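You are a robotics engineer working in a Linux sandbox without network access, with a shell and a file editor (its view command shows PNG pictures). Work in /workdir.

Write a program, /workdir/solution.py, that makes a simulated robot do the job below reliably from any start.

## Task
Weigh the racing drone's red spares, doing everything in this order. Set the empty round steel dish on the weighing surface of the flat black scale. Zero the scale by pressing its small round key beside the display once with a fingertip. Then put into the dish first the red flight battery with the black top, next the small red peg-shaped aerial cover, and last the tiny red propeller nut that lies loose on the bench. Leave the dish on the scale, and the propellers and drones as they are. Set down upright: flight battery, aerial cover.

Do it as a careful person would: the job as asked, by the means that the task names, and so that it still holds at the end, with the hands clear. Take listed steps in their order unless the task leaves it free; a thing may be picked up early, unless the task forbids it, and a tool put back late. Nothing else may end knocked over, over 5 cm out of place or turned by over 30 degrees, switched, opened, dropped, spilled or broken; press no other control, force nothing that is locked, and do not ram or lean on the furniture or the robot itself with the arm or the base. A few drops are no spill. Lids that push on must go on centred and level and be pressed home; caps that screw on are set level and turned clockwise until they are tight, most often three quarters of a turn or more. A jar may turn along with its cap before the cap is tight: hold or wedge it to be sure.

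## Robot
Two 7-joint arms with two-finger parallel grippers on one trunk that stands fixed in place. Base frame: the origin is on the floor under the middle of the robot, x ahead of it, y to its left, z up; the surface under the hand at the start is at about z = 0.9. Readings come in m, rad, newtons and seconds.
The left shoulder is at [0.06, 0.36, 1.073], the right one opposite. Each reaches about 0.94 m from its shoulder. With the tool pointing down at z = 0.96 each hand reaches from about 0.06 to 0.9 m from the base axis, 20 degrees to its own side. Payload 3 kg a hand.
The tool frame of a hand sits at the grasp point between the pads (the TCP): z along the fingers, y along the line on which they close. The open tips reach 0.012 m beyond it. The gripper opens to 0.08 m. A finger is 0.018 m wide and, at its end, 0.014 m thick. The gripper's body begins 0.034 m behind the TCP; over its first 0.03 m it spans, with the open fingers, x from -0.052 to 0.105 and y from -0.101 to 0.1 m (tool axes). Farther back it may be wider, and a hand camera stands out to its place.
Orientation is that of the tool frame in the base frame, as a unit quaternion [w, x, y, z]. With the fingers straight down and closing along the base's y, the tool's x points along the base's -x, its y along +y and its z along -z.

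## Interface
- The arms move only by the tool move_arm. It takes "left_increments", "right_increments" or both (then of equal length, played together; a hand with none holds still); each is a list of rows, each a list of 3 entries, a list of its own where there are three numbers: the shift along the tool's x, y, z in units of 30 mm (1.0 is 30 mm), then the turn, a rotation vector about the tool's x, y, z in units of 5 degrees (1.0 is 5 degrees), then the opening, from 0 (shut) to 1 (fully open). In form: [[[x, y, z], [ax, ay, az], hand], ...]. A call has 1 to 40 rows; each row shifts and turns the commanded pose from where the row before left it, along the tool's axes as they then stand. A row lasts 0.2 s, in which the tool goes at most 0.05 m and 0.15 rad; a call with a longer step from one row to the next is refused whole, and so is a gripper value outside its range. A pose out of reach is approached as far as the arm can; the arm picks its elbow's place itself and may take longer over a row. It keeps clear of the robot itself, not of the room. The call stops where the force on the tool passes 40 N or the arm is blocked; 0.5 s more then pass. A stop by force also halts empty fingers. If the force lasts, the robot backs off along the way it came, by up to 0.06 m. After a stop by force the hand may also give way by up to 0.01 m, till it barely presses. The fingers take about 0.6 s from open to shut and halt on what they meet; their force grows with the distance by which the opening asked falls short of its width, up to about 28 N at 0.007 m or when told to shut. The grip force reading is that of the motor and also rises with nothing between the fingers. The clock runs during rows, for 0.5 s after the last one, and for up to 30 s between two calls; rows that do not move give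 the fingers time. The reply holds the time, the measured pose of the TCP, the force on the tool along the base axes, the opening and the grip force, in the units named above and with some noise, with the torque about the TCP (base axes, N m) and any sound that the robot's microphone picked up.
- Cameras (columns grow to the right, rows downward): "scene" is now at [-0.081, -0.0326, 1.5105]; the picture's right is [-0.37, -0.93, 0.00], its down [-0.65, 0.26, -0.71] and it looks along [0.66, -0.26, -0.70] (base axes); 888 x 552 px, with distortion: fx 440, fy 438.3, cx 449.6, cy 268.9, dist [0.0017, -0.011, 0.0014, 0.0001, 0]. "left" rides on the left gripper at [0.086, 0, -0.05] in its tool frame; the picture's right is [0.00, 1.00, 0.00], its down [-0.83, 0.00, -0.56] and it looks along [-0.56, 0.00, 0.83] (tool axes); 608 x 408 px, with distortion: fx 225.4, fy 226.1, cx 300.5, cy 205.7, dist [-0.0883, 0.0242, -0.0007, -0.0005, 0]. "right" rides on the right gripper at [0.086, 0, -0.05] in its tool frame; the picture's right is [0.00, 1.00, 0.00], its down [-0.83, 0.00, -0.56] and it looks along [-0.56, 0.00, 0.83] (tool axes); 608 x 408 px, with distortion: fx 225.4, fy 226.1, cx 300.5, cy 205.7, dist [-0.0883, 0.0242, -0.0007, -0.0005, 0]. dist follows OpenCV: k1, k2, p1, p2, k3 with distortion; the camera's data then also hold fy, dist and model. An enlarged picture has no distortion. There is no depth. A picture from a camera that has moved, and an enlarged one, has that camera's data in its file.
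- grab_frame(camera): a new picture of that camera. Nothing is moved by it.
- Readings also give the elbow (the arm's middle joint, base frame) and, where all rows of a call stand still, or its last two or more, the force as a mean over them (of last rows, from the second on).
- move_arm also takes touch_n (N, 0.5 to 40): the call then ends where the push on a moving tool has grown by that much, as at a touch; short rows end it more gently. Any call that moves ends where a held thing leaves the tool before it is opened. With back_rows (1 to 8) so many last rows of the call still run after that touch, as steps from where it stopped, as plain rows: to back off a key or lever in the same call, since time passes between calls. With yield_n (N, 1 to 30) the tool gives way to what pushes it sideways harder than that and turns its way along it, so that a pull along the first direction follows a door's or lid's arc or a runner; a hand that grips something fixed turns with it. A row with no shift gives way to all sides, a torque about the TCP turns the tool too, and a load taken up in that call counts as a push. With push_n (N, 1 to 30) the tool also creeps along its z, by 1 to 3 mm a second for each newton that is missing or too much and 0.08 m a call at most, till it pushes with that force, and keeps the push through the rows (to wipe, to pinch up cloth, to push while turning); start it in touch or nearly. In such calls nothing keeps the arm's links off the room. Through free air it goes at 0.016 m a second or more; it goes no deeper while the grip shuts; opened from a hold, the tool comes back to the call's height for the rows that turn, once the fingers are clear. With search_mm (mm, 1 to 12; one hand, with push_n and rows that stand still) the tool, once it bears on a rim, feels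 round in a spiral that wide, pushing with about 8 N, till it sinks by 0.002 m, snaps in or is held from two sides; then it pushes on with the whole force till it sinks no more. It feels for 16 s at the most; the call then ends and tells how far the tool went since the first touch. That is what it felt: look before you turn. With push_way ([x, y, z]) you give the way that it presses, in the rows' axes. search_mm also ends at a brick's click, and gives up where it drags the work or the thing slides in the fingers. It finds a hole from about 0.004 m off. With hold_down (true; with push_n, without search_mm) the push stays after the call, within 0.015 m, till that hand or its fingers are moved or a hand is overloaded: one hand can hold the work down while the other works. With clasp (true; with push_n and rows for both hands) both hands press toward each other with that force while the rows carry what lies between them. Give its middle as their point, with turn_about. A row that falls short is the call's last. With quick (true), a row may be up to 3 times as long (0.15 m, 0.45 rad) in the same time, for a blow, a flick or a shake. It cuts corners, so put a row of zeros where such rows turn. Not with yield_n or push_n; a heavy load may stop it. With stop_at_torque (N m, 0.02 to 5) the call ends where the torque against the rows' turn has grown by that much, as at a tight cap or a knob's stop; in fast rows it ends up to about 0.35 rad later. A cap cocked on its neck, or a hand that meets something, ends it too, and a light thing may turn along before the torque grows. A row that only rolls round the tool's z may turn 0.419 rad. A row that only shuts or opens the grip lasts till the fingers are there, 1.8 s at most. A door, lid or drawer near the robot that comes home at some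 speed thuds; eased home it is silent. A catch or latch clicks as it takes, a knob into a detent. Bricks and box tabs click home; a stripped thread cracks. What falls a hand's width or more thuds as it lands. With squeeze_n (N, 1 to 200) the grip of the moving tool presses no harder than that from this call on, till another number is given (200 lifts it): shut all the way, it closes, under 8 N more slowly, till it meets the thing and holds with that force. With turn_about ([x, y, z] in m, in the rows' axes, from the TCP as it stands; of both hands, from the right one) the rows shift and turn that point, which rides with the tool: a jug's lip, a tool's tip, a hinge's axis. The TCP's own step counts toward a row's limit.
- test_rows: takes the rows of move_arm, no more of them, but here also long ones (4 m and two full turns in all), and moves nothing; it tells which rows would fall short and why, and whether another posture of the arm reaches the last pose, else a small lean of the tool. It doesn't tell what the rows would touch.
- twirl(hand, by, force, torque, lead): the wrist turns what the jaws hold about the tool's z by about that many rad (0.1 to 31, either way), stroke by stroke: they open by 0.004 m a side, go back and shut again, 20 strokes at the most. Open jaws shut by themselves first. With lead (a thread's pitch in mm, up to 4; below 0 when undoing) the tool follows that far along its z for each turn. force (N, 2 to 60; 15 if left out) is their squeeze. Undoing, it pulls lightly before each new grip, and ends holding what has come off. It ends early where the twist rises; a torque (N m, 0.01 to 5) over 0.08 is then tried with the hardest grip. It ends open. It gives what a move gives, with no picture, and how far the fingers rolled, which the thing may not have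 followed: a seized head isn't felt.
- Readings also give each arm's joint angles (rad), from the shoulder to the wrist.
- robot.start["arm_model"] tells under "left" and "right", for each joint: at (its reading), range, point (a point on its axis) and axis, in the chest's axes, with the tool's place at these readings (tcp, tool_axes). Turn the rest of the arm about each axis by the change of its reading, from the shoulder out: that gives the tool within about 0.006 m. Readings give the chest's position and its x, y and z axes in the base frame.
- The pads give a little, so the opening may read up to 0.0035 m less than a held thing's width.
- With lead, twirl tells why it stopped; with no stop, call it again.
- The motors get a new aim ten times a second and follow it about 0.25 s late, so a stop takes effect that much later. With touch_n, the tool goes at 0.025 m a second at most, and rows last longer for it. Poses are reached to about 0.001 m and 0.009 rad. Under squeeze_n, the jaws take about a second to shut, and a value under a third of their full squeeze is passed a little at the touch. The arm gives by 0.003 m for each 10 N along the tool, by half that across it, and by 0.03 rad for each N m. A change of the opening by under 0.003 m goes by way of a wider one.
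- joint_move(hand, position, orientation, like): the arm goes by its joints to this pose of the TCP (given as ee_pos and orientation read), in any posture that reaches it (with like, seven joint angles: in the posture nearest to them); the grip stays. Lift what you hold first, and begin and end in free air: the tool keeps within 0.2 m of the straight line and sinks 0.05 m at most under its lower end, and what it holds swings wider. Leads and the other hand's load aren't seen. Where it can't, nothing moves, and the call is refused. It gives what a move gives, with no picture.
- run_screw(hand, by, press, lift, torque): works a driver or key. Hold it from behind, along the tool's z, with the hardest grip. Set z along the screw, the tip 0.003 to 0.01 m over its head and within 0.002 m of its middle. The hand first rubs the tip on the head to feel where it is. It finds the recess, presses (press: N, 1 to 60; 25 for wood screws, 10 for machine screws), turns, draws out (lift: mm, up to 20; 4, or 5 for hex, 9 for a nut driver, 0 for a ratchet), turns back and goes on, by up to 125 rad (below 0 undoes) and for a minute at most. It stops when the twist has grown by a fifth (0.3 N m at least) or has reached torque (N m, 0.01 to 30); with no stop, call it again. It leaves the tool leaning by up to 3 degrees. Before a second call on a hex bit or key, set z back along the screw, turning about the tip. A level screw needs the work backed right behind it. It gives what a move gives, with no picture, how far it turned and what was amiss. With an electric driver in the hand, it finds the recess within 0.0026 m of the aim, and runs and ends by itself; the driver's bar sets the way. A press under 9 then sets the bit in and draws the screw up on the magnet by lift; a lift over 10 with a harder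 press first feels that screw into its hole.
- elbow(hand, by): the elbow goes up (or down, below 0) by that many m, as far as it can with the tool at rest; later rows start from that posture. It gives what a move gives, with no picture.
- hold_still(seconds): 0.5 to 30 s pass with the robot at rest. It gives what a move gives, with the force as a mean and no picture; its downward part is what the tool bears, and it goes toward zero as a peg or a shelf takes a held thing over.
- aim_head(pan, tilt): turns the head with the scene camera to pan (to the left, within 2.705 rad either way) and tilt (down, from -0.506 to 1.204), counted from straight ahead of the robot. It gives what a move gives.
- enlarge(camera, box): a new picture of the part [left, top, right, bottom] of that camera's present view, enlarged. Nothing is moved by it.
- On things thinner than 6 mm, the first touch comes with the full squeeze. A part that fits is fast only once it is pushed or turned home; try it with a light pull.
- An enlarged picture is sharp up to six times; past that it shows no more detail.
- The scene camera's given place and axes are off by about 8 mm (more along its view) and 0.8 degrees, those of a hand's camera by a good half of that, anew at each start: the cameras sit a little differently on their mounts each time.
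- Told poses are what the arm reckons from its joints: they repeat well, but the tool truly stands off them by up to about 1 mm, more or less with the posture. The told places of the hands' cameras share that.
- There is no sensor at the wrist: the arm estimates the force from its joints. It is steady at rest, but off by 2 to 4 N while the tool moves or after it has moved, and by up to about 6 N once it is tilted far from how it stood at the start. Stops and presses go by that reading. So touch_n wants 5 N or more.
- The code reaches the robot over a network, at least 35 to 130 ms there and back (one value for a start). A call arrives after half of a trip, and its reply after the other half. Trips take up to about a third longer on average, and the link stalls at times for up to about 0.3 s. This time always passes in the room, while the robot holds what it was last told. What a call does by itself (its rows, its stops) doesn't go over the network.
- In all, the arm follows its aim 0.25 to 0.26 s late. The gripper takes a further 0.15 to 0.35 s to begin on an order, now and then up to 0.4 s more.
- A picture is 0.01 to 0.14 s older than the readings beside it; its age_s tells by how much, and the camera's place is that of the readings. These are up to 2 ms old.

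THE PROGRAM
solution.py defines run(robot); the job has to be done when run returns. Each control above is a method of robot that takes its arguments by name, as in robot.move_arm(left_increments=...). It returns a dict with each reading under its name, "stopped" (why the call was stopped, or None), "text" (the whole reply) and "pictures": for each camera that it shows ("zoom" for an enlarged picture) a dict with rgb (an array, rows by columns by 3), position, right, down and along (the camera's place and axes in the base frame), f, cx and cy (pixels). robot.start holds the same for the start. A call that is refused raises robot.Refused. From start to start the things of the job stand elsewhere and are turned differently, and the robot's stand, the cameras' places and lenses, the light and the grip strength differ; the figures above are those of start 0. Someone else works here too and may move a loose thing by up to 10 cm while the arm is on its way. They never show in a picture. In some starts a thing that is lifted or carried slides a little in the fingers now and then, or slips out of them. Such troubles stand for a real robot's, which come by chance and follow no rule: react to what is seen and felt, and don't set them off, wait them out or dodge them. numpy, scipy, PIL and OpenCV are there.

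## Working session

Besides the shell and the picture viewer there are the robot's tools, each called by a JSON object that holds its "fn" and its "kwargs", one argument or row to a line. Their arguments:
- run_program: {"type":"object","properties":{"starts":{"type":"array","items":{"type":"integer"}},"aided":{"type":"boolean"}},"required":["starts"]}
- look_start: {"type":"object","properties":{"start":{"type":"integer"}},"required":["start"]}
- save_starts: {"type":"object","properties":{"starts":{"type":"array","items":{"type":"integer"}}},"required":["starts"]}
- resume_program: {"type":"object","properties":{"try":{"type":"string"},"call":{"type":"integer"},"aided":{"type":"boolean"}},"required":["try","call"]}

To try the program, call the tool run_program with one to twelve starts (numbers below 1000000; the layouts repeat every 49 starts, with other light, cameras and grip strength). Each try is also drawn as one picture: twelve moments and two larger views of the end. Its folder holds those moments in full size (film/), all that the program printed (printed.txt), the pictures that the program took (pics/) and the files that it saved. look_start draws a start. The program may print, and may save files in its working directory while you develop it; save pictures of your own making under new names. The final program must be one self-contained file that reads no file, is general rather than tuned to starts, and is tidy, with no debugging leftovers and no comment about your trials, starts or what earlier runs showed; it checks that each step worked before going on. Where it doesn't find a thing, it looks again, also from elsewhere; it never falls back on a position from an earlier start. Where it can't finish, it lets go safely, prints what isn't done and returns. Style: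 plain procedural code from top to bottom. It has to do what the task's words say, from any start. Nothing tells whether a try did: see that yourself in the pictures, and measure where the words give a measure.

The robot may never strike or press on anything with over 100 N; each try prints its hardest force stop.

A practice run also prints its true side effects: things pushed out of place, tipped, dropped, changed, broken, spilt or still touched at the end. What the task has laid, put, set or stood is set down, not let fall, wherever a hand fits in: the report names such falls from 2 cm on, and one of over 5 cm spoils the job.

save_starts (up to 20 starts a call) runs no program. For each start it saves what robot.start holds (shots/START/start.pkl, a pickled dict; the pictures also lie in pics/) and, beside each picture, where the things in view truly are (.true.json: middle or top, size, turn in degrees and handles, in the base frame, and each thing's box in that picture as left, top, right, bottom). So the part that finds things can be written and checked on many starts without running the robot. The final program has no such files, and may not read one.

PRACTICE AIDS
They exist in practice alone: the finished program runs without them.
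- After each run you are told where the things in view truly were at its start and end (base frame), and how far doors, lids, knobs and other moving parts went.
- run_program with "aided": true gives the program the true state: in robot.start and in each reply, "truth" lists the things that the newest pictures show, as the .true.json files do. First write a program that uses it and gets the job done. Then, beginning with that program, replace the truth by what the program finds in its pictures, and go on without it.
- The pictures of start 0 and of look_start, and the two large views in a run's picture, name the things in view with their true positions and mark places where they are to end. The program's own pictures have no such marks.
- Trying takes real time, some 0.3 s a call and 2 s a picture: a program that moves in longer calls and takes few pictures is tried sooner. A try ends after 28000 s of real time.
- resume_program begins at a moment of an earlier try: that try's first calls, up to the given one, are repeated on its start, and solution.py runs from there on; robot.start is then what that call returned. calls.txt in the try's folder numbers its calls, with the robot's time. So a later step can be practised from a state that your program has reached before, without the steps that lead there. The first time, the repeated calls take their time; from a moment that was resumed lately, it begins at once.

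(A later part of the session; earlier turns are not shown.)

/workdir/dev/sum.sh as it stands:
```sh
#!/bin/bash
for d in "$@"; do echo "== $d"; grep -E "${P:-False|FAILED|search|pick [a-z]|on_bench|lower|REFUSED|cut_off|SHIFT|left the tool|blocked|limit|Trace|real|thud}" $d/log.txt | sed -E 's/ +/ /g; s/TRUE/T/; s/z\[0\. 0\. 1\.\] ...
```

{"fn": "run_program", "kwargs": {
  "starts": [0,3,12,35,15,17,4,9],
  "aided": true
}}

```text
start 0: the program ran to its end; ended at 350 s after 228 calls; force stops 0; side effects: none; picture: runs/030_start0/film.png
truly, at the start (base frame, m): steel parts dish middle [0.37, -0.27, 0.921], turned -90.0 degrees; kitchen scale pan top [0.332, 0.01, 0.918], turned 90.0 degrees; kitchen scale tare button middle [0.424, 0.059, 0.919], slid to -0.0 (shut 0.0, open 0.002); flight battery middle [0.543, -0.266, 0.939], turned -139.0 degrees; dish top [0.37, -0.27, 0.914], turned -90.0 degrees; aerial cover middle [0.827, -0.026, 0.914], turned -90.0 degrees; propeller nut middle [0.377, -0.126, 0.903], turned -90.0 degrees; propeller nut middle [0.421, 0.152, 1.072], turned -90.0 degrees; propeller nut middle [0.499, -0.375, 0.993], turned -90.0 degrees; large clockwise propeller middle [0.517, -0.383, 0.986], turned -22.0 degrees; research drone rear right motor middle [0.421, 0.152, 1.054], turned to -0.0 degrees (shut 0.0, open 360.0); survey drone front left motor middle [0.499, -0.375, 0.976], turned to 0.0 degrees (shut 0.0, open 360.0); propeller nut middle [0.813, -0.258, 0.936], turned -90.0 degrees; propeller nut middle [0.637, -0.209, 0.936], turned -90.0 degrees; far racing drone rear right motor middle [0.813, -0.258, 0.919], turned to -0.0 degrees (shut 0.0, open 360.0); far racing drone front right motor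 middle [0.637, -0.209, 0.919], turned to -0.0 degrees (shut 0.0, open 360.0)
truly, at the end (base frame, m): steel parts dish middle [0.333, 0.011, 0.939], turned -54.0 degrees; kitchen scale pan top [0.332, 0.01, 0.918], turned 90.0 degrees; kitchen scale tare button middle [0.424, 0.059, 0.919], slid to -0.0 (shut 0.0, open 0.002); flight battery middle [0.312, 0.035, 0.971], turned -88.0 degrees; dish top [0.333, 0.011, 0.932], turned -54.0 degrees; aerial cover middle [0.366, 0.026, 0.946], turned 121.0 degrees; propeller nut middle [0.332, -0.023, 0.935], turned -81.0 degrees; propeller nut middle [0.38, 0.462, 1.072], turned -90.0 degrees; research drone front left motor middle [0.38, 0.462, 1.054], turned to -0.0 degrees (shut 0.0, open 360.0); research drone rear left motor middle [0.545, 0.372, 1.054], turned to 0.0 degrees (shut 0.0, open 360.0); usb plug middle [0.298, 0.402, 1.019], turned -122.0 degrees; usb cable middle [0.316, 0.423, 1.004]; usb plug middle [0.275, 0.386, 1.017], turned -122.0 degrees; propeller nut middle [0.499, -0.375, 0.993], turned -90.0 degrees; research drone middle [0.398, 0.307, 1.032], turned -90.0 degrees; large clockwise propeller middle [0.517, -0.383, 0.986], turned -22.0 degrees
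truly, parts that move: kitchen scale tare button slides from 0 (shut) to 2 (open) mm: -0 at the start, -0 to 1.6 on the way, -0 at the end; research drone rear right motor turns from 0 (shut) to 360 (open) degrees: -0 at the start, -0 to -0 on the way, -0 at the end; survey drone front left motor turns from 0 (shut) to 360 (open) degrees: 0 at the start, 0 to 0 on the way, 0 at the end; far racing drone rear right motor turns from 0 (shut) to 360 (open) degrees: -0 at the start, -0 to -0 on the way, -0 at the end; far racing drone front right motor turns from 0 (shut) to 360 (open) degrees: -0 at the start, -0 to -0 on the way, -0 at the end; research drone rear left motor turns from 0 (shut) to 360 (open) degrees: 0 at the start, 0 to 0 on the way, 0 at the end; research drone front left motor turns from 0 (shut) to 360 (open) degrees: -0 at the start, -0 to -0 on the way, -0 at the end; research drone front right motor turns from 0 (shut) to 360 (open) degrees: -0 at the start, -0 to -0 on the way, -0 at the end

start 3: the program ran to its end; ended at 466 s after 285 calls; force stops 0; side effects: none; picture: runs/030_start3/film.png
truly, at the start (base frame, m): steel parts dish middle [0.419, -0.131, 0.921], turned 171.0 degrees; kitchen scale pan top [0.432, 0.11, 0.918], turned 90.0 degrees; kitchen scale tare button middle [0.524, 0.158, 0.919], slid to -0.0 (shut 0.0, open 0.002); flight battery middle [0.653, -0.2, 0.939], turned 148.0 degrees; dish top [0.419, -0.131, 0.914], turned 171.0 degrees; aerial cover middle [0.927, 0.073, 0.914], turned -90.0 degrees; propeller nut middle [0.477, -0.026, 0.903], turned -90.0 degrees; propeller nut middle [0.521, 0.251, 1.072], turned -90.0 degrees; research drone rear right motor middle [0.521,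 0.251, 1.054], turned to -0.0 degrees (shut 0.0, open 360.0); propeller nut middle [0.598, -0.275, 0.993], turned -90.0 degrees; large clockwise propeller middle [0.616, -0.283, 0.986], turned -22.0 degrees; survey drone front left motor middle [0.598, -0.275, 0.976], turned to 0.0 degrees (shut 0.0, open 360.0); propeller nut middle [0.389, -0.293, 0.993], turned -90.0 degrees; large anticlockwise propeller middle [0.372, -0.303, 0.986], turned -150.0 degrees; survey drone front right motor middle [0.389, -0.293, 0.976], turned to 0.0 degrees (shut 0.0, open 360.0); propeller nut middle [0.755, 0.352, 1.07], turned -90.0 degrees
truly, at the end (base frame, m): steel parts dish middle [0.43, 0.111, 0.939], turned -178.0 degrees; kitchen scale pan top [0.432, 0.11, 0.918], turned 90.0 degrees; kitchen scale tare button middle [0.524, 0.158, 0.919], slid to -0.0 (shut 0.0, open 0.002); flight battery middle [0.409, 0.132, 0.971], turned -169.0 degrees; dish top [0.43, 0.111, 0.932], turned -178.0 degrees; aerial cover middle [0.423, 0.077, 0.946], turned -51.0 degrees; propeller nut middle [0.47, 0.111, 0.935], turned -10.0 degrees; propeller nut middle [0.48, 0.562, 1.072], turned -90.0 degrees; propeller nut middle [0.35, 0.333, 1.072], turned -90.0 degrees; research drone front left motor middle [0.48, 0.562, 1.054], turned to -0.0 degrees (shut 0.0, open 360.0); research drone front right motor middle [0.35, 0.333, 1.054], turned to -0.0 degrees (shut 0.0, open 360.0); usb plug middle [0.398, 0.502, 1.019], turned -122.0 degrees; usb plug middle [0.375, 0.486, 1.017], turned -122.0 degrees; usb plug middle [0.362, 0.469, 1.016], turned -122.0 degrees; usb cable middle [0.337, 0.445, 1.006]; research drone middle [0.499, 0.407, 1.032], turned -90.0 degrees
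truly, parts that move: kitchen scale tare button slides from 0 (shut) to 2 (open) mm: -0 at the start, -0 to 2 on the way, -0 at the end; research drone rear right motor turns from 0 (shut) to 360 (open) degrees: -0 at the start, -0 to -0 on the way, -0 at the end; survey drone front left motor turns from 0 (shut) to 360 (open) degrees: 0 at the start, 0 to 0 on the way, 0 at the end; survey drone front right motor turns from 0 (shut) to 360 (open) degrees: 0 at the start, 0 to 0 on the way, 0 at the end; research drone front left motor turns from 0 (shut) to 360 (open) degrees: -0 at the start, -0 to -0 on the way, -0 at the end; research drone front right motor turns from 0 (shut) to 360 (open) degrees: -0 at the start, -0 to -0 on the way, -0 at the end; research drone rear left motor turns from 0 (shut) to 360 (open) degrees: -0 at the start, -0 to -0 on the way, -0 at the end; second research drone front right motor turns from 0 (shut) to 360 (open) degrees: -0 at the start, -0 to -0 on the way, -0 at the end

start 12: the program ran to its end; ended at 450 s after 293 calls; force stops 0; side effects: none; picture: runs/030_start12/film.png
truly, at the start (base frame, m): steel parts dish middle [0.47, -0.22, 0.921], turned -90.0 degrees; kitchen scale pan top [0.432, 0.06, 0.918], turned 90.0 degrees; kitchen scale tare button middle [0.524, 0.109, 0.919], slid to -0.0 (shut 0.0, open 0.002); flight battery middle [0.598, -0.185, 0.939], turned -156.0 degrees; dish top [0.47, -0.22, 0.914], turned -90.0 degrees; aerial cover middle [0.927, 0.024, 0.914], turned -90.0 degrees; propeller nut middle [0.477, -0.076, 0.903], turned -90.0 degrees; propeller nut middle [0.389, -0.342, 0.993], turned -90.0 degrees; propeller nut middle [0.521, 0.202, 1.072], turned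 -90.0 degrees; large anticlockwise propeller middle [0.372, -0.353, 0.986], turned -150.0 degrees; propeller nut middle [0.599, -0.325, 0.993], turned -90.0 degrees; large clockwise propeller middle [0.617, -0.333, 0.986], turned -22.0 degrees; survey drone front right motor middle [0.389, -0.342, 0.976], turned to 0.0 degrees (shut 0.0, open 360.0); research drone rear right motor middle [0.521, 0.202, 1.054], turned to -0.0 degrees (shut 0.0, open 360.0); survey drone front left motor middle [0.599, -0.325, 0.976], turned to 0.0 degrees (shut 0.0, open 360.0); survey drone middle [0.511, -0.478, 1.004], turned -90.0 degrees
truly, at the end (base frame, m): steel parts dish middle [0.435, 0.062, 0.939], turned -55.0 degrees; kitchen scale pan top [0.432, 0.06, 0.918], turned 90.0 degrees; kitchen scale tare button middle [0.524, 0.109, 0.919], slid to -0.0 (shut 0.0, open 0.002); flight battery middle [0.411, 0.082, 0.971], turned -121.0 degrees; dish top [0.435, 0.062, 0.932], turned -55.0 degrees; aerial cover middle [0.469, 0.052, 0.946], turned 6.0 degrees; propeller nut middle [0.424, 0.024, 0.935], turned -91.0 degrees; propeller nut middle [0.48, 0.512, 1.072], turned -90.0 degrees; research drone front left motor middle [0.48, 0.512, 1.054], turned to 0.0 degrees (shut 0.0, open 360.0); usb plug middle [0.398, 0.452, 1.019], turned -122.0 degrees; propeller nut middle [0.35, 0.283, 1.072], turned -89.0 degrees; usb plug middle [0.375, 0.436, 1.017], turned -122.0 degrees; usb plug middle [0.362, 0.419, 1.016], turned -122.0 degrees; research drone front right motor middle [0.35, 0.283, 1.054], turned to 0.8 degrees (shut 0.0, open 360.0); usb cable middle [0.359, 0.459, 0.997]; usb cable middle [0.337, 0.395, 1.006]
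truly, parts that move: kitchen scale tare button slides from 0 (shut) to 2 (open) mm: -0 at the start, -0 to 1.5 on the way, -0 at the end; survey drone front right motor turns from 0 (shut) to 360 (open) degrees: 0 at the start, 0 to 0 on the way, 0 at the end; research drone rear right motor turns from 0 (shut) to 360 (open) degrees: -0 at the start, -0 to -0 on the way, -0 at the end; survey drone front left motor turns from 0 (shut) to 360 (open) degrees: 0 at the start, 0 to 0 on the way, 0 at the end; research drone front left motor turns from 0 (shut) to 360 (open) degrees: -0 at the start, -0 to -0 on the way, 0 at the end; research drone front right motor turns from 0 (shut) to 360 (open) degrees: -0 at the start, -0 to 0.8 on the way, 0.8 at the end; research drone rear left motor turns from 0 (shut) to 360 (open) degrees: -0 at the start, -0 to -0 on the way, -0 at the end; second research drone front right motor turns from 0 (shut) to 360 (open) degrees: -0 at the start, -0 to -0 on the way, -0 at the end

start 35: the program ran to its end; ended at 497 s after 316 calls; force stops 0; side effects: none; picture: runs/030_start35/film.png
truly, at the start (base frame, m): steel parts dish middle [0.47, -0.27, 0.921], turned -90.0 degrees; kitchen scale pan top [0.432, 0.01, 0.918], turned 90.0 degrees; kitchen scale tare button middle [0.524, 0.059, 0.919], slid to -0.0 (shut 0.0, open 0.002); flight battery middle [0.665, -0.256, 0.939], turned 167.0 degrees; dish top [0.47, -0.27, 0.914], turned -90.0 degrees; aerial cover middle [0.927, -0.026, 0.914], turned -90.0 degrees; propeller nut middle [0.477, -0.126, 0.903], turned -90.0 degrees; propeller nut middle [0.521, 0.152, 1.072], turned -90.0 degrees; research drone rear right motor middle [0.521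, 0.152, 1.054], turned to -0.0 degrees (shut 0.0, open 360.0); propeller nut middle [0.599, -0.375, 0.993], turned -90.0 degrees; large clockwise propeller middle [0.617, -0.383, 0.986], turned -22.0 degrees; propeller nut middle [0.755, 0.252, 1.07], turned -90.0 degrees; survey drone front left motor middle [0.599, -0.375, 0.976], turned to 0.0 degrees (shut 0.0, open 360.0); second research drone front right motor middle [0.755, 0.252, 1.052], turned to -0.0 degrees (shut 0.0, open 360.0); propeller nut middle [0.389, -0.392, 0.993], turned -90.0 degrees; large anticlockwise propeller middle [0.372, -0.403, 0.986], turned -150.0 degrees
truly, at the end (base frame, m): steel parts dish middle [0.436, 0.01, 0.939], turned -60.0 degrees; kitchen scale pan top [0.432, 0.01, 0.918], turned 90.0 degrees; kitchen scale tare button middle [0.524, 0.059, 0.919], slid to -0.0 (shut 0.0, open 0.002); flight battery middle [0.417, 0.028, 0.971], turned -152.0 degrees; dish top [0.436, 0.01, 0.932], turned -60.0 degrees; aerial cover middle [0.471, 0.0, 0.946], turned 96.0 degrees; propeller nut middle [0.428, -0.026, 0.935], turned -92.0 degrees; propeller nut middle [0.48, 0.463, 1.072], turned -90.0 degrees; research drone front left motor middle [0.48, 0.463, 1.054], turned to -0.0 degrees (shut 0.0, open 360.0); usb plug middle [0.398, 0.402, 1.019], turned -122.0 degrees; usb plug middle [0.375, 0.385, 1.017], turned -121.0 degrees; usb plug middle [0.362, 0.369, 1.016], turned -122.0 degrees; usb cable middle [0.359, 0.409, 0.997]; propeller nut middle [0.389, -0.392, 0.993], turned -90.0 degrees; propeller nut middle [0.351, 0.232, 1.072], turned -90.0 degrees; large anticlockwise propeller middle [0.372, -0.403, 0.986], turned -150.0 degrees
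truly, parts that move: kitchen scale tare button slides from 0 (shut) to 2 (open) mm: -0 at the start, -0 to 1.7 on the way, -0 at the end; research drone rear right motor turns from 0 (shut) to 360 (open) degrees: -0 at the start, -7.2 to -0 on the way, -7.2 at the end; survey drone front left motor turns from 0 (shut) to 360 (open) degrees: 0 at the start, 0 to 0 on the way, 0 at the end; second research drone front right motor turns from 0 (shut) to 360 (open) degrees: -0 at the start, -0 to -0 on the way, -0 at the end; research drone front left motor turns from 0 (shut) to 360 (open) degrees: -0 at the start, -0 to -0 on the way, -0 at the end; survey drone front right motor turns from 0 (shut) to 360 (open) degrees: 0 at the start, 0 to 0 on the way, 0 at the end; research drone front right motor turns from 0 (shut) to 360 (open) degrees: -0 at the start, -0 to -0 on the way, 0 at the end; research drone rear left motor turns from 0 (shut) to 360 (open) degrees: -0 at the start, -0 to -0 on the way, -0 at the end
The cover slipped from the fingers.

start 15: the program ran to its end; ended at 421 s after 280 calls; force stops 0; side effects: aerial mount tipped; aerial mount on the floor; aerial mount was dropped, not set down; picture: runs/030_start15/film.png
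truly, at the start (base frame, m): steel parts dish middle [0.47, -0.22, 0.921], turned -90.0 degrees; kitchen scale pan top [0.432, 0.06, 0.918], turned 90.0 degrees; kitchen scale tare button middle [0.524, 0.109, 0.919], slid to -0.0 (shut 0.0, open 0.002); flight battery middle [0.616, -0.175, 0.939], turned -89.0 degrees; dish top [0.47, -0.22, 0.914], turned -90.0 degrees; aerial cover middle [0.927, 0.024, 0.914], turned -90.0 degrees; propeller nut middle [0.477, -0.076, 0.903], turned -90.0 degrees; propeller nut middle [0.521, 0.202, 1.072], turned -90.0 degrees; research drone rear right motor middle [0.521, 0.202, 1.054], turned to -0.0 degrees (shut 0.0, open 360.0); propeller nut middle [0.599, -0.325, 0.993], turned -90.0 degrees; large clockwise propeller middle [0.617, -0.333, 0.986], turned -22.0 degrees; survey drone front left motor middle [0.599, -0.325, 0.976], turned to 0.0 degrees (shut 0.0, open 360.0); propeller nut middle [0.389, -0.342, 0.993], turned -90.0 degrees; propeller nut middle [0.755, 0.302, 1.07], turned -90.0 degrees; large anticlockwise propeller middle [0.372, -0.353, 0.986], turned -150.0 degrees; second research drone front right motor middle [0.755, 0.302, 1.052], turned to -0.0 degrees (shut 0.0, open 360.0)
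truly, at the end (base frame, m): steel parts dish middle [0.47, -0.22, 0.921], turned -90.0 degrees; kitchen scale pan top [0.432, 0.06, 0.918], turned 90.0 degrees; kitchen scale tare button middle [0.524, 0.109, 0.919], slid to -0.0 (shut 0.0, open 0.002); flight battery middle [0.616, -0.175, 0.939], turned -89.0 degrees; dish top [0.47, -0.22, 0.914], turned -90.0 degrees; propeller nut middle [0.477, -0.076, 0.903], turned -90.0 degrees; propeller nut middle [0.48, 0.512, 1.072], turned -90.0 degrees; research drone front left motor middle [0.48, 0.512, 1.054], turned to -0.0 degrees (shut 0.0, open 360.0); usb plug middle [0.398, 0.452, 1.019], turned -122.0 degrees; usb plug middle [0.375, 0.436, 1.017], turned -122.0 degrees; propeller nut middle [0.35, 0.283, 1.072], turned -89.0 degrees; usb plug middle [0.362, 0.419, 1.016], turned -122.0 degrees; research drone front right motor middle [0.35, 0.283, 1.054], turned to 0.6 degrees (shut 0.0, open 360.0); usb cable middle [0.359, 0.459, 0.997]; usb cable middle [0.337, 0.395, 1.006]; research drone middle [0.498, 0.357, 1.032], turned -90.0 degrees
truly, parts that move: kitchen scale tare button slides from 0 (shut) to 2 (open) mm: -0 at the start, -0 to -0 on the way, -0 at the end; research drone rear right motor turns from 0 (shut) to 360 (open) degrees: -0 at the start, -0 to -0 on the way, 0 at the end; survey drone front left motor turns from 0 (shut) to 360 (open) degrees: 0 at the start, 0 to 0 on the way, 0 at the end; second research drone front right motor turns from 0 (shut) to 360 (open) degrees: -0 at the start, -0 to -0 on the way, -0 at the end; survey drone front right motor turns from 0 (shut) to 360 (open) degrees: 0 at the start, 0 to 0 on the way, 0 at the end; research drone front left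 motor turns from 0 (shut) to 360 (open) degrees: -0 at the start, -0 to -0 on the way, -0 at the end; research drone front right motor turns from 0 (shut) to 360 (open) degrees: -0 at the start, -0 to 0.6 on the way, 0.6 at the end; research drone rear left motor turns from 0 (shut) to 360 (open) degrees: -0 at the start, -0 to -0 on the way, -0 at the end
The cover slipped from the fingers.
Stopped because the cover is nowhere to be seen. Not done: dish onto the scale, zeroing, battery into the dish, cover into the dish, nut into the dish.

start 17: the program ran to its end; ended at 388 s after 241 calls; force stops 0; side effects: none; picture: runs/030_start17/film.png
truly, at the start (base frame, m): steel parts dish middle [0.388, -0.217, 0.921], turned 3.0 degrees; kitchen scale pan top [0.382, 0.06, 0.918], turned 90.0 degrees; kitchen scale tare button middle [0.474, 0.108, 0.919], slid to -0.0 (shut 0.0, open 0.002); flight battery middle [0.563, -0.218, 0.939], turned 146.0 degrees; dish top [0.388, -0.217, 0.914], turned 3.0 degrees; aerial cover middle [0.877, 0.023, 0.914], turned -90.0 degrees; propeller nut middle [0.427, -0.076, 0.903], turned -90.0 degrees; propeller nut middle [0.471, 0.201, 1.072], turned -90.0 degrees; propeller nut middle [0.548, -0.325, 0.993], turned -90.0 degrees; research drone rear right motor middle [0.471, 0.201, 1.054], turned to -0.0 degrees (shut 0.0, open 360.0); large clockwise propeller middle [0.566, -0.333, 0.986], turned -22.0 degrees; survey drone front left motor middle [0.548, -0.325, 0.976], turned to 0.0 degrees (shut 0.0, open 360.0); survey drone middle [0.461, -0.479, 1.004], turned -90.0 degrees; propeller nut middle [0.339, -0.343, 0.993], turned -90.0 degrees; large anticlockwise propeller middle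 [0.322, -0.353, 0.986], turned -150.0 degrees; propeller nut middle [0.3, 0.283, 1.072], turned -90.0 degrees
truly, at the end (base frame, m): steel parts dish middle [0.381, 0.06, 0.939], turned 32.0 degrees; kitchen scale pan top [0.382, 0.06, 0.918], turned 90.0 degrees; kitchen scale tare button middle [0.474, 0.108, 0.919], slid to -0.0 (shut 0.0, open 0.002); flight battery middle [0.351, 0.072, 0.971], turned -178.0 degrees; dish top [0.381, 0.06, 0.932], turned 32.0 degrees; aerial cover middle [0.406, 0.078, 0.946], turned 97.0 degrees; propeller nut middle [0.379, 0.02, 0.935], turned -100.0 degrees; propeller nut middle [0.43, 0.512, 1.072], turned -90.0 degrees; research drone front left motor middle [0.43, 0.512, 1.054], turned to -0.0 degrees (shut 0.0, open 360.0); usb plug middle [0.348, 0.452, 1.019], turned -122.0 degrees; research drone rear left motor middle [0.595, 0.422, 1.054], turned to -0.0 degrees (shut 0.0, open 360.0); usb plug middle [0.325, 0.436, 1.017], turned -122.0 degrees; propeller nut middle [0.3, 0.283, 1.072], turned -90.0 degrees; usb plug middle [0.312, 0.419, 1.016], turned -122.0 degrees; research drone middle [0.449, 0.357, 1.032], turned -90.0 degrees; research drone front right motor middle [0.3, 0.283, 1.054], turned to -0.0 degrees (shut 0.0, open 360.0)
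truly, parts that move: kitchen scale tare button slides from 0 (shut) to 2 (open) mm: -0 at the start, -0 to 1.5 on the way, -0 at the end; research drone rear right motor turns from 0 (shut) to 360 (open) degrees: -0 at the start, -0 to -0 on the way, -0 at the end; survey drone front left motor turns from 0 (shut) to 360 (open) degrees: 0 at the start, 0 to 0 on the way, 0 at the end; research drone front left motor turns from 0 (shut) to 360 (open) degrees: -0 at the start, -0 to -0 on the way, -0 at the end; research drone rear left motor turns from 0 (shut) to 360 (open) degrees: -0 at the start, -0 to -0 on the way, -0 at the end; research drone front right motor turns from 0 (shut) to 360 (open) degrees: -0 at the start, -0 to -0 on the way, -0 at the end; second research drone front right motor turns from 0 (shut) to 360 (open) degrees: -0 at the start, -0 to -0 on the way, -0 at the end; far racing drone front left motor turns from 0 (shut) to 360 (open) degrees: -0 at the start, -0 to -0 on the way, -0 at the end

start 4: the program ran to its end; ended at 508 s after 304 calls; force stops 0; side effects: none; picture: runs/030_start4/film.png
truly, at the start (base frame, m): steel parts dish middle [0.37, -0.22, 0.921], turned -90.0 degrees; kitchen scale pan top [0.332, 0.06, 0.918], turned 90.0 degrees; kitchen scale tare button middle [0.424, 0.109, 0.919], slid to -0.0 (shut 0.0, open 0.002); flight battery middle [0.535, -0.259, 0.939], turned 69.0 degrees; dish top [0.37, -0.22, 0.914], turned -90.0 degrees; aerial cover middle [0.827, 0.024, 0.914], turned -90.0 degrees; propeller nut middle [0.377, -0.076, 0.903], turned -90.0 degrees; propeller nut middle [0.421, 0.199, 1.072], turned -90.0 degrees; propeller nut middle [0.499, -0.325, 0.993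], turned -90.0 degrees; large clockwise propeller middle [0.517, -0.333, 0.986], turned -22.0 degrees; research drone rear right motor middle [0.421, 0.199, 1.054], turned to -0.0 degrees (shut 0.0, open 360.0); survey drone front left motor middle [0.499, -0.325, 0.976], turned to 0.0 degrees (shut 0.0, open 360.0); propeller nut middle [0.813, -0.208, 0.936], turned -90.0 degrees; sensor frame middle [0.715, -0.593, 0.953], turned -90.0 degrees; propeller nut middle [0.637, -0.159, 0.936], turned -90.0 degrees; far racing drone rear right motor middle [0.813, -0.208, 0.919], turned to -0.0 degrees (shut 0.0, open 360.0)
truly, at the end (base frame, m): steel parts dish middle [0.336, 0.064, 0.939], turned -64.0 degrees; kitchen scale pan top [0.332, 0.06, 0.918], turned 90.0 degrees; kitchen scale tare button middle [0.424, 0.109, 0.919], slid to -0.0 (shut 0.0, open 0.002); flight battery middle [0.308, 0.087, 0.971], turned 41.0 degrees; dish top [0.336, 0.064, 0.932], turned -64.0 degrees; aerial cover middle [0.362, 0.082, 0.946], turned 129.0 degrees; propeller nut middle [0.344, 0.023, 0.935], turned -93.0 degrees; propeller nut middle [0.383, 0.51, 1.072], turned -90.0 degrees; research drone front left motor middle [0.383, 0.51, 1.054], turned to 0.0 degrees (shut 0.0, open 360.0); propeller nut middle [0.546, 0.419, 1.072], turned -90.0 degrees; research drone rear left motor middle [0.546, 0.419, 1.054], turned to 0.0 degrees (shut 0.0, open 360.0); usb plug middle [0.3, 0.451, 1.019], turned -122.0 degrees; research drone middle [0.4, 0.355, 1.032], turned -90.0 degrees; usb plug middle [0.277, 0.435, 1.017], turned -122.0 degrees; propeller nut middle [0.251, 0.282, 1.072], turned -90.0 degrees; usb plug middle [0.264, 0.418, 1.016], turned -122.0 degrees
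truly, parts that move: kitchen scale tare button slides from 0 (shut) to 2 (open) mm: -0 at the start, -0 to 1.9 on the way, -0 at the end; research drone rear right motor turns from 0 (shut) to 360 (open) degrees: -0 at the start, -0 to -0 on the way, -0 at the end; survey drone front left motor turns from 0 (shut) to 360 (open) degrees: 0 at the start, 0 to 0 on the way, 0 at the end; far racing drone rear right motor turns from 0 (shut) to 360 (open) degrees: -0 at the start, -0 to -0 on the way, -0 at the end; research drone front left motor turns from 0 (shut) to 360 (open) degrees: 0 at the start, 0 to 0 on the way, 0 at the end; research drone rear left motor turns from 0 (shut) to 360 (open) degrees: 0 at the start, 0 to 0 on the way, 0 at the end; research drone front right motor turns from 0 (shut) to 360 (open) degrees: 0 at the start, 0 to 0 on the way, 0 at the end; second research drone front right motor turns from 0 (shut) to 360 (open) degrees: -0 at the start, -0 to -0 on the way, -0 at the end
The battery slipped from the fingers.
The battery slipped from the fingers.

start 9: the program ran to its end; ended at 403 s after 270 calls; force stops 0; side effects: none; picture: runs/030_start9/film.png
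truly, at the start (base frame, m): steel parts dish middle [0.42, -0.22, 0.921], turned -90.0 degrees; kitchen scale pan top [0.382, 0.06, 0.918], turned 90.0 degrees; kitchen scale tare button middle [0.474, 0.109, 0.919], slid to -0.0 (shut 0.0, open 0.002); flight battery middle [0.555, -0.222, 0.939], turned 21.0 degrees; dish top [0.42, -0.22, 0.914], turned -90.0 degrees; aerial cover middle [0.877, 0.024, 0.914], turned -90.0 degrees; propeller nut middle [0.427, -0.076, 0.903], turned -90.0 degrees; propeller nut middle [0.471, 0.202, 1.072], turned -90.0 degrees; research drone rear right motor middle [0.471, 0.202, 1.054], turned to -0.0 degrees (shut 0.0, open 360.0); propeller nut middle [0.549, -0.325, 0.993], turned -90.0 degrees; large clockwise propeller middle [0.567, -0.333, 0.986], turned -22.0 degrees; survey drone front left motor middle [0.549, -0.325, 0.976], turned to 0.0 degrees (shut 0.0, open 360.0); survey drone middle [0.461, -0.478, 1.004], turned -90.0 degrees; propeller nut middle [0.3, 0.283, 1.072], turned -90.0 degrees; propeller nut middle [0.705, 0.302, 1.07], turned -90.0 degrees; propeller nut middle [0.339, -0.342, 0.993], turned -90.0 degrees
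truly, at the end (base frame, m): steel parts dish middle [0.388, 0.06, 0.939], turned -56.0 degrees; kitchen scale pan top [0.382, 0.06, 0.918], turned 90.0 degrees; kitchen scale tare button middle [0.474, 0.109, 0.919], slid to -0.0 (shut 0.0, open 0.002); flight battery middle [0.363, 0.085, 0.971], turned 59.0 degrees; dish top [0.388, 0.06, 0.932], turned -56.0 degrees; aerial cover middle [0.419, 0.045, 0.946], turned 77.0 degrees; propeller nut middle [0.378, 0.027, 0.935], turned -120.0 degrees; propeller nut middle [0.43, 0.512, 1.072], turned -90.0 degrees; research drone front left motor middle [0.43, 0.512, 1.054], turned to -0.0 degrees (shut 0.0, open 360.0); usb plug middle [0.348, 0.452, 1.019], turned -122.0 degrees; research drone rear left motor middle [0.595, 0.422, 1.054], turned to -0.0 degrees (shut 0.0, open 360.0); usb plug middle [0.325, 0.436, 1.017], turned -122.0 degrees; propeller nut middle [0.3, 0.283, 1.072], turned -90.0 degrees; usb plug middle [0.312, 0.419, 1.016], turned -122.0 degrees; research drone middle [0.448, 0.357, 1.032], turned -90.0 degrees; research drone front right motor middle [0.3, 0.283, 1.054], turned to -0.0 degrees (shut 0.0, open 360.0)
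truly, parts that move: kitchen scale tare button slides from 0 (shut) to 2 (open) mm: -0 at the start, -0 to 1.5 on the way, -0 at the end; research drone rear right motor turns from 0 (shut) to 360 (open) degrees: -0 at the start, -0 to -0 on the way, -0 at the end; survey drone front left motor turns from 0 (shut) to 360 (open) degrees: 0 at the start, 0 to 0 on the way, 0 at the end; research drone front left motor turns from 0 (shut) to 360 (open) degrees: -0 at the start, -0 to -0 on the way, -0 at the end; research drone rear left motor turns from 0 (shut) to 360 (open) degrees: -0 at the start, -0 to -0 on the way, -0 at the end; research drone front right motor turns from 0 (shut) to 360 (open) degrees: -0 at the start, -0 to -0 on the way, -0 at the end; second research drone front right motor turns from 0 (shut) to 360 (open) degrees: -0 at the start, -0 to -0 on the way, -0 at the end; far racing drone front left motor turns from 0 (shut) to 360 (open) degrees: -0 at the start, -0 to -0 on the way, -0 at the end
```

```bash
cd /workdir && cp -r src tmp/src_030 && dev/sum.sh runs/030_start{15,35,4,3} | head -90; sed -n 1,45p runs/030_start15/log.txt | grep -v 'snap ->' | cut -c1-200
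```

```text
== runs/030_start15
 101 cut_off -> True [-1.21 -1.9 ]
 101 pick cover l [0.9205, 0.0257, 0.9223] y169 l52 b7 s86 [75 5 5 28 19 36 3 5]
 162 put on_bench
 173 #140 j l [0.9323, 0.1194, 0.9835] y-132 l19 b48 s67 sw67 q4 0.93 gap 0.0 F [-2.1, -0.4, -0.5] stopped (left hand): the held thing left the tool
 173 travel -> FAILED l [0.6915, -0.0732, 0.9473] y94 l53 b7 s0
 173 put -> False
 173 search cover
 173 SHIFT aerial cover [1.363, 0.101, 0.076] [0.86, -0.044, 0.01] 103
 174 #141 j l [0.9309, 0.1193, 1.0323] y-134 l21 b51 s68 sw68 q4 0.97 gap 0.0 F [-2.8, -1.8, -0.8] heard: thud
 174 SHIFT aerial cover [0.86, -0.044, 0.01] [0.85, -0.041, 0.01] 101
 208 accept -> cover False 0.41 [ 0.909 -0. 0.91 ] z[ 0.6 -0.8 -0.2] yaw 130 T [0.851, -0.041, 0.01] yaw -20.0 tilt 102 foot -0.011
 235 accept -> cover False 0.49 [0.906 0.004 0.91 ] z[ 0.6 -0.8 -0.2] yaw 126 T [0.851, -0.041, 0.01] yaw -20.0 tilt 102 foot -0.011
 259 accept -> cover False 0.55 [ 0.897 -0. 0.91 ] z[-0.3 0.9 -0.2] yaw -73 T [0.851, -0.041, 0.01] yaw -20.0 tilt 102 foot -0.011
 299 accept -> cover False 0.35 [ 0.613 -0.16 0.91 ] z[-1. -0. -0.2] yaw 3 T [0.851, -0.041, 0.01] yaw -20.0 tilt 102 foot -0.011
 331 accept -> cover False 0.36 [ 0.626 -0.159 0.91 ] z[-1. 0.1 -0.2] yaw -4 T [0.851, -0.041, 0.01] yaw -20.0 tilt 102 foot -0.011
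 351 accept -> cover False 0.32 [ 0.617 -0.189 0.91 ] z[ 1. -0.2 -0.2] yaw 171 T [0.851, -0.041, 0.01] yaw -20.0 tilt 102 foot -0.011
 396 accept -> cover False 0.25 [ 0.475 -0.079 0.91 ] z[-0. 1. -0.2] yaw -89 T [0.851, -0.041, 0.01] yaw -20.0 tilt 102 foot -0.011
 417 accept -> cover False 0.29 [ 0.234 -0.384 0.91 ] z[-1. 0. -0.2] yaw -3 T [0.851, -0.041, 0.01] yaw -20.0 tilt 102 foot -0.011
 421 real 546 cpu 56
== runs/030_start35
 96 cut_off -> False [-0. -0.01]
 96 pick dish r [0.4423, -0.2081, 0.93] y26 l0 b-17 s0 [183 260 252 137 124 101 34 10]
 147 lower [186 266 265 182 104 99 51 10]
 158 accept -> dish False 0.52 [0.436 0.01 0.939]  yaw 0 T [0.436, 0.01, 0.939] yaw -60.0 tilt 0 foot 0.918
 158 search dish
 193 press_key -> False
 216 pick battery r [0.668, -0.252, 0.955] y80 l0 b0 s0 [183 222 162 132 121 88 24 43]
 238 lower [186 264 257 195 142 80 55 22]
 250 accept -> battery False 0.36 [0.417 0.03 0.969]  yaw 29 T [0.417, 0.028, 0.971] yaw -152.0 tilt 0 foot 0.932
 250 search battery
 264 accept -> battery False 0.50 [0.418 0.031 0.969]  yaw 26 T [0.417, 0.028, 0.971] yaw -152.0 tilt 0 foot 0.932
 285 pick cover r [0.9246, -0.0266, 0.926] y-160 l49 b8 s12 [129 65 30 19 35 32 11 5]
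 316 put on_bench
 328 lower [186 266 218 92 42 39 16 9]
 338 accept -> cover False 0.45 [ 0.57 -0.22 0.91] z[ 0.9 -0.4 -0.2] yaw 158 T [0.568, -0.225, 0.914] yaw -151.0 tilt 0 foot 0.9
 338 search cover
 354 pick cover r [0.5704, -0.2247, 0.923] y92 l25 b0 s0 [185 261 201 100 105 90 16 9]
 380 lower [186 269 225 165 151 73 21 6]
 382 #253 m r [0.4687, -0.0091, 0.9795] y-28 l25 b0 s0 sw-25 q4 2.07 gap 0.0 F [0.7, -1.0, 0.7] stopped in row 1 (right hand): the held thing left the tool
 382 put -> False
 382 search cover
 402 pick cover r [0.4695, -0.0113, 0.9547] y-32 l18 b0 s0 [186 268 232 173 149 67 14 7]
 418 lower [187 270 230 159 129 63 13 5]
 429 pick nut l [0.4792, -0.1259, 0.9144] y-113 l10 b0 s0 [163 189 150 109 97 55 14 6]
 458 lower [165 214 166 166 174 44 8 5]
 496 real 653 cpu 72
== runs/030_start4
 100 cut_off -> False [0.66 0.66]
 100 pick dish r [0.3532, -0.1523, 0.93] y13 l-0 b-17 s0 [112 167 168 144 136 114 34 10]
 151 lower [116 188 205 160 81 73 46 9]
 185 pick battery r [0.5347, -0.2601, 0.966] y-20 l11 b0 s0 [115 179 125 126 114 63 4 5]
 208 #142 m r [0.5215, -0.1994, 1.0446] y-12 l11 b-0 s0 sw21 q4 2.15 gap 0.0 F [-1.0, 0.7, -1.4] stopped in row 9 (right hand): the held thing left the tool
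 208 travel -> FAILED r [0.3112, 0.0832, 1.0229] y31 l11 b0 s0
 208 put -> False
 208 search battery
 228 pick battery l [0.558, -0.1994, 0.919] y-114 l-25 b0 s0 [ 66 128 131 130 118 75 17 6]
 253 put on_bench
 260 lower [ 72 156 153 39 42 60 21 20]
 271 search battery
 289 pick battery r [0.477, -0.1763, 0.955] y97 l7 b0 s0 [114 178 161 161 128 86 14 42]
 317 #193 m r [0.4329, -0.0665, 1.0286] y110 l7 b0 s0 sw18 q4 2.34 gap 0.0 F [-0.6, 0.8, 0.5] stopped in row 12 (right hand): the held thing left the tool
 317 travel -> FAILED r [0.3113, 0.0834, 1.0114] y130 l7 b0 s0
 317 put -> False
 317 search battery
 333 pick battery r [0.4567, -0.1287, 0.955] y105 l0 b0 s0 [114 177 167 173 147 111 19 33]
 358 lower [115 179 184 218 137 71 41 22]
 369 accept -> battery False 0.37 [0.281 0.046 0.951] z[0.1 1. 0. ] yaw 87 T [0.308, 0.087, 0.971] yaw 40.0 tilt 0 foot 0.932
 369 search battery
 384 pick cover r [0.8266, 0.0214, 0.9258] y171 l26 b6 s1 [ 84 112 100 100 94 86 17 6]
 427 lower [114 194 177 113 52 38 18 6]
 438 pick nut l [0.3765, -0.076, 0.9138] y-75 l5 b0 s0 [ 83 156 135 171 97 54 14 6]
 468 lower [ 93 149 150 156 144 47 8 3]
 508 real 690 cpu 73
== runs/030_start3
 103 cut_off -> False [0.43 0.38]
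 103 pick dish r [0.4287, -0.0636, 0.93] y172 l0 b17 s0 [177 259 223 178 149 88 16 10]
 155 lower [167 264 236 103 54 36 14 14]
 187 pick battery r [0.6537, -0.1982, 0.955] y55 l7 b0 s0 [173 198 143 125 114 76 14 28]
 210 lower [174 260 229 193 128 81 59 18]
 221 accept -> battery False 0.45 [0.41 0.133 0.969]  yaw 11 T [0.409, 0.132, 0.971] yaw -169.0 tilt 0 foot 0.932
 221 search battery
 238 pick cover l [0.9244, 0.072, 0.926] y174 l42 b6 s29 [86 25 25 43 58 46 14 8]
 273 put on_bench
 286 lower [142 207 160 29 75 74 26 8]
 297 accept -> cover False 0.51 [ 0.559 -0.122 0.91 ] z[ 0.8 -0.6 -0.2] yaw 140 T [0.56, -0.117, 0.914] yaw -90.0 tilt 0 foot 0.9
 297 search cover
 317 pick cover r [0.5584, -0.1173, 0.92] y52 l24 b0 s0 [172 216 167 158 124 80 34 6]
 334 SHIFT aerial cover [0.56, -0.117, 0.914] [0.501, -0.183, 0.914] 0
 338 accept -> cover False 0.05 [ 0.559 -0.119 0.914]  yaw 0 T [0.501, -0.183, 0.914] yaw -92.0 tilt 0 foot 0.9
  101 accept -> scale True 0.88 [0.453 0.061 0.909] z[0. 0. 1.] yaw 2 TRUE [0.45, 0.06, 0.909] yaw 90.0 tilt 0 foot 0.9
  101 accept -> dish True 0.69 [ 0.472 -0.219  0.921] z[0. 0. 1.] yaw 0 TRUE [0.47, -0.22, 0.921] yaw -90.0 tilt 0 foot 0.9
  101 accept -> battery True 0.76 [ 0.613 -0.174  0.937] z[0. 0. 1.] yaw 91 TRUE [0.616, -0.175, 0.939] yaw -89.0 tilt 0 foot 0.9
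  101 accept -> cover True 0.78 [0.927 0.025 0.914] z[0. 0. 1.] yaw 0 TRUE [0.927, 0.024, 0.914] yaw -90.0 tilt 0 foot 0.9
  101 accept -> nut True 0.67 [ 0.478 -0.075  0.903] z[0. 0. 1.] yaw 0 TRUE [0.477, -0.076, 0.903] yaw -90.0 tilt 0 foot 0.9
  101 cut_off -> True [-1.21 -1.9 ]
  101 plan_transfer -> cover -1.25 of -1.25
  101 pick cover l [0.9205, 0.0257, 0.9223] y169 l52 b7 s86 [75  5  5 28 19 36  3  5]
  101 route -> None z 1.33 [128  80  68   4   4   9   5  16] 
  133    #104 m l [0.4209, 0.449, 1.3296] y-50 l0 b0 s0 sw-1 q4 1.90 gap 0.0384 F [-0.4, -0.2, -0.6] 
  134    #105 j l [0.518, 0.4567, 1.3113] y-65 l-17 b-0 s-5 sw-5 q4 1.78 gap 0.0384 F [-0.5, -0.4, 1.2] 
```

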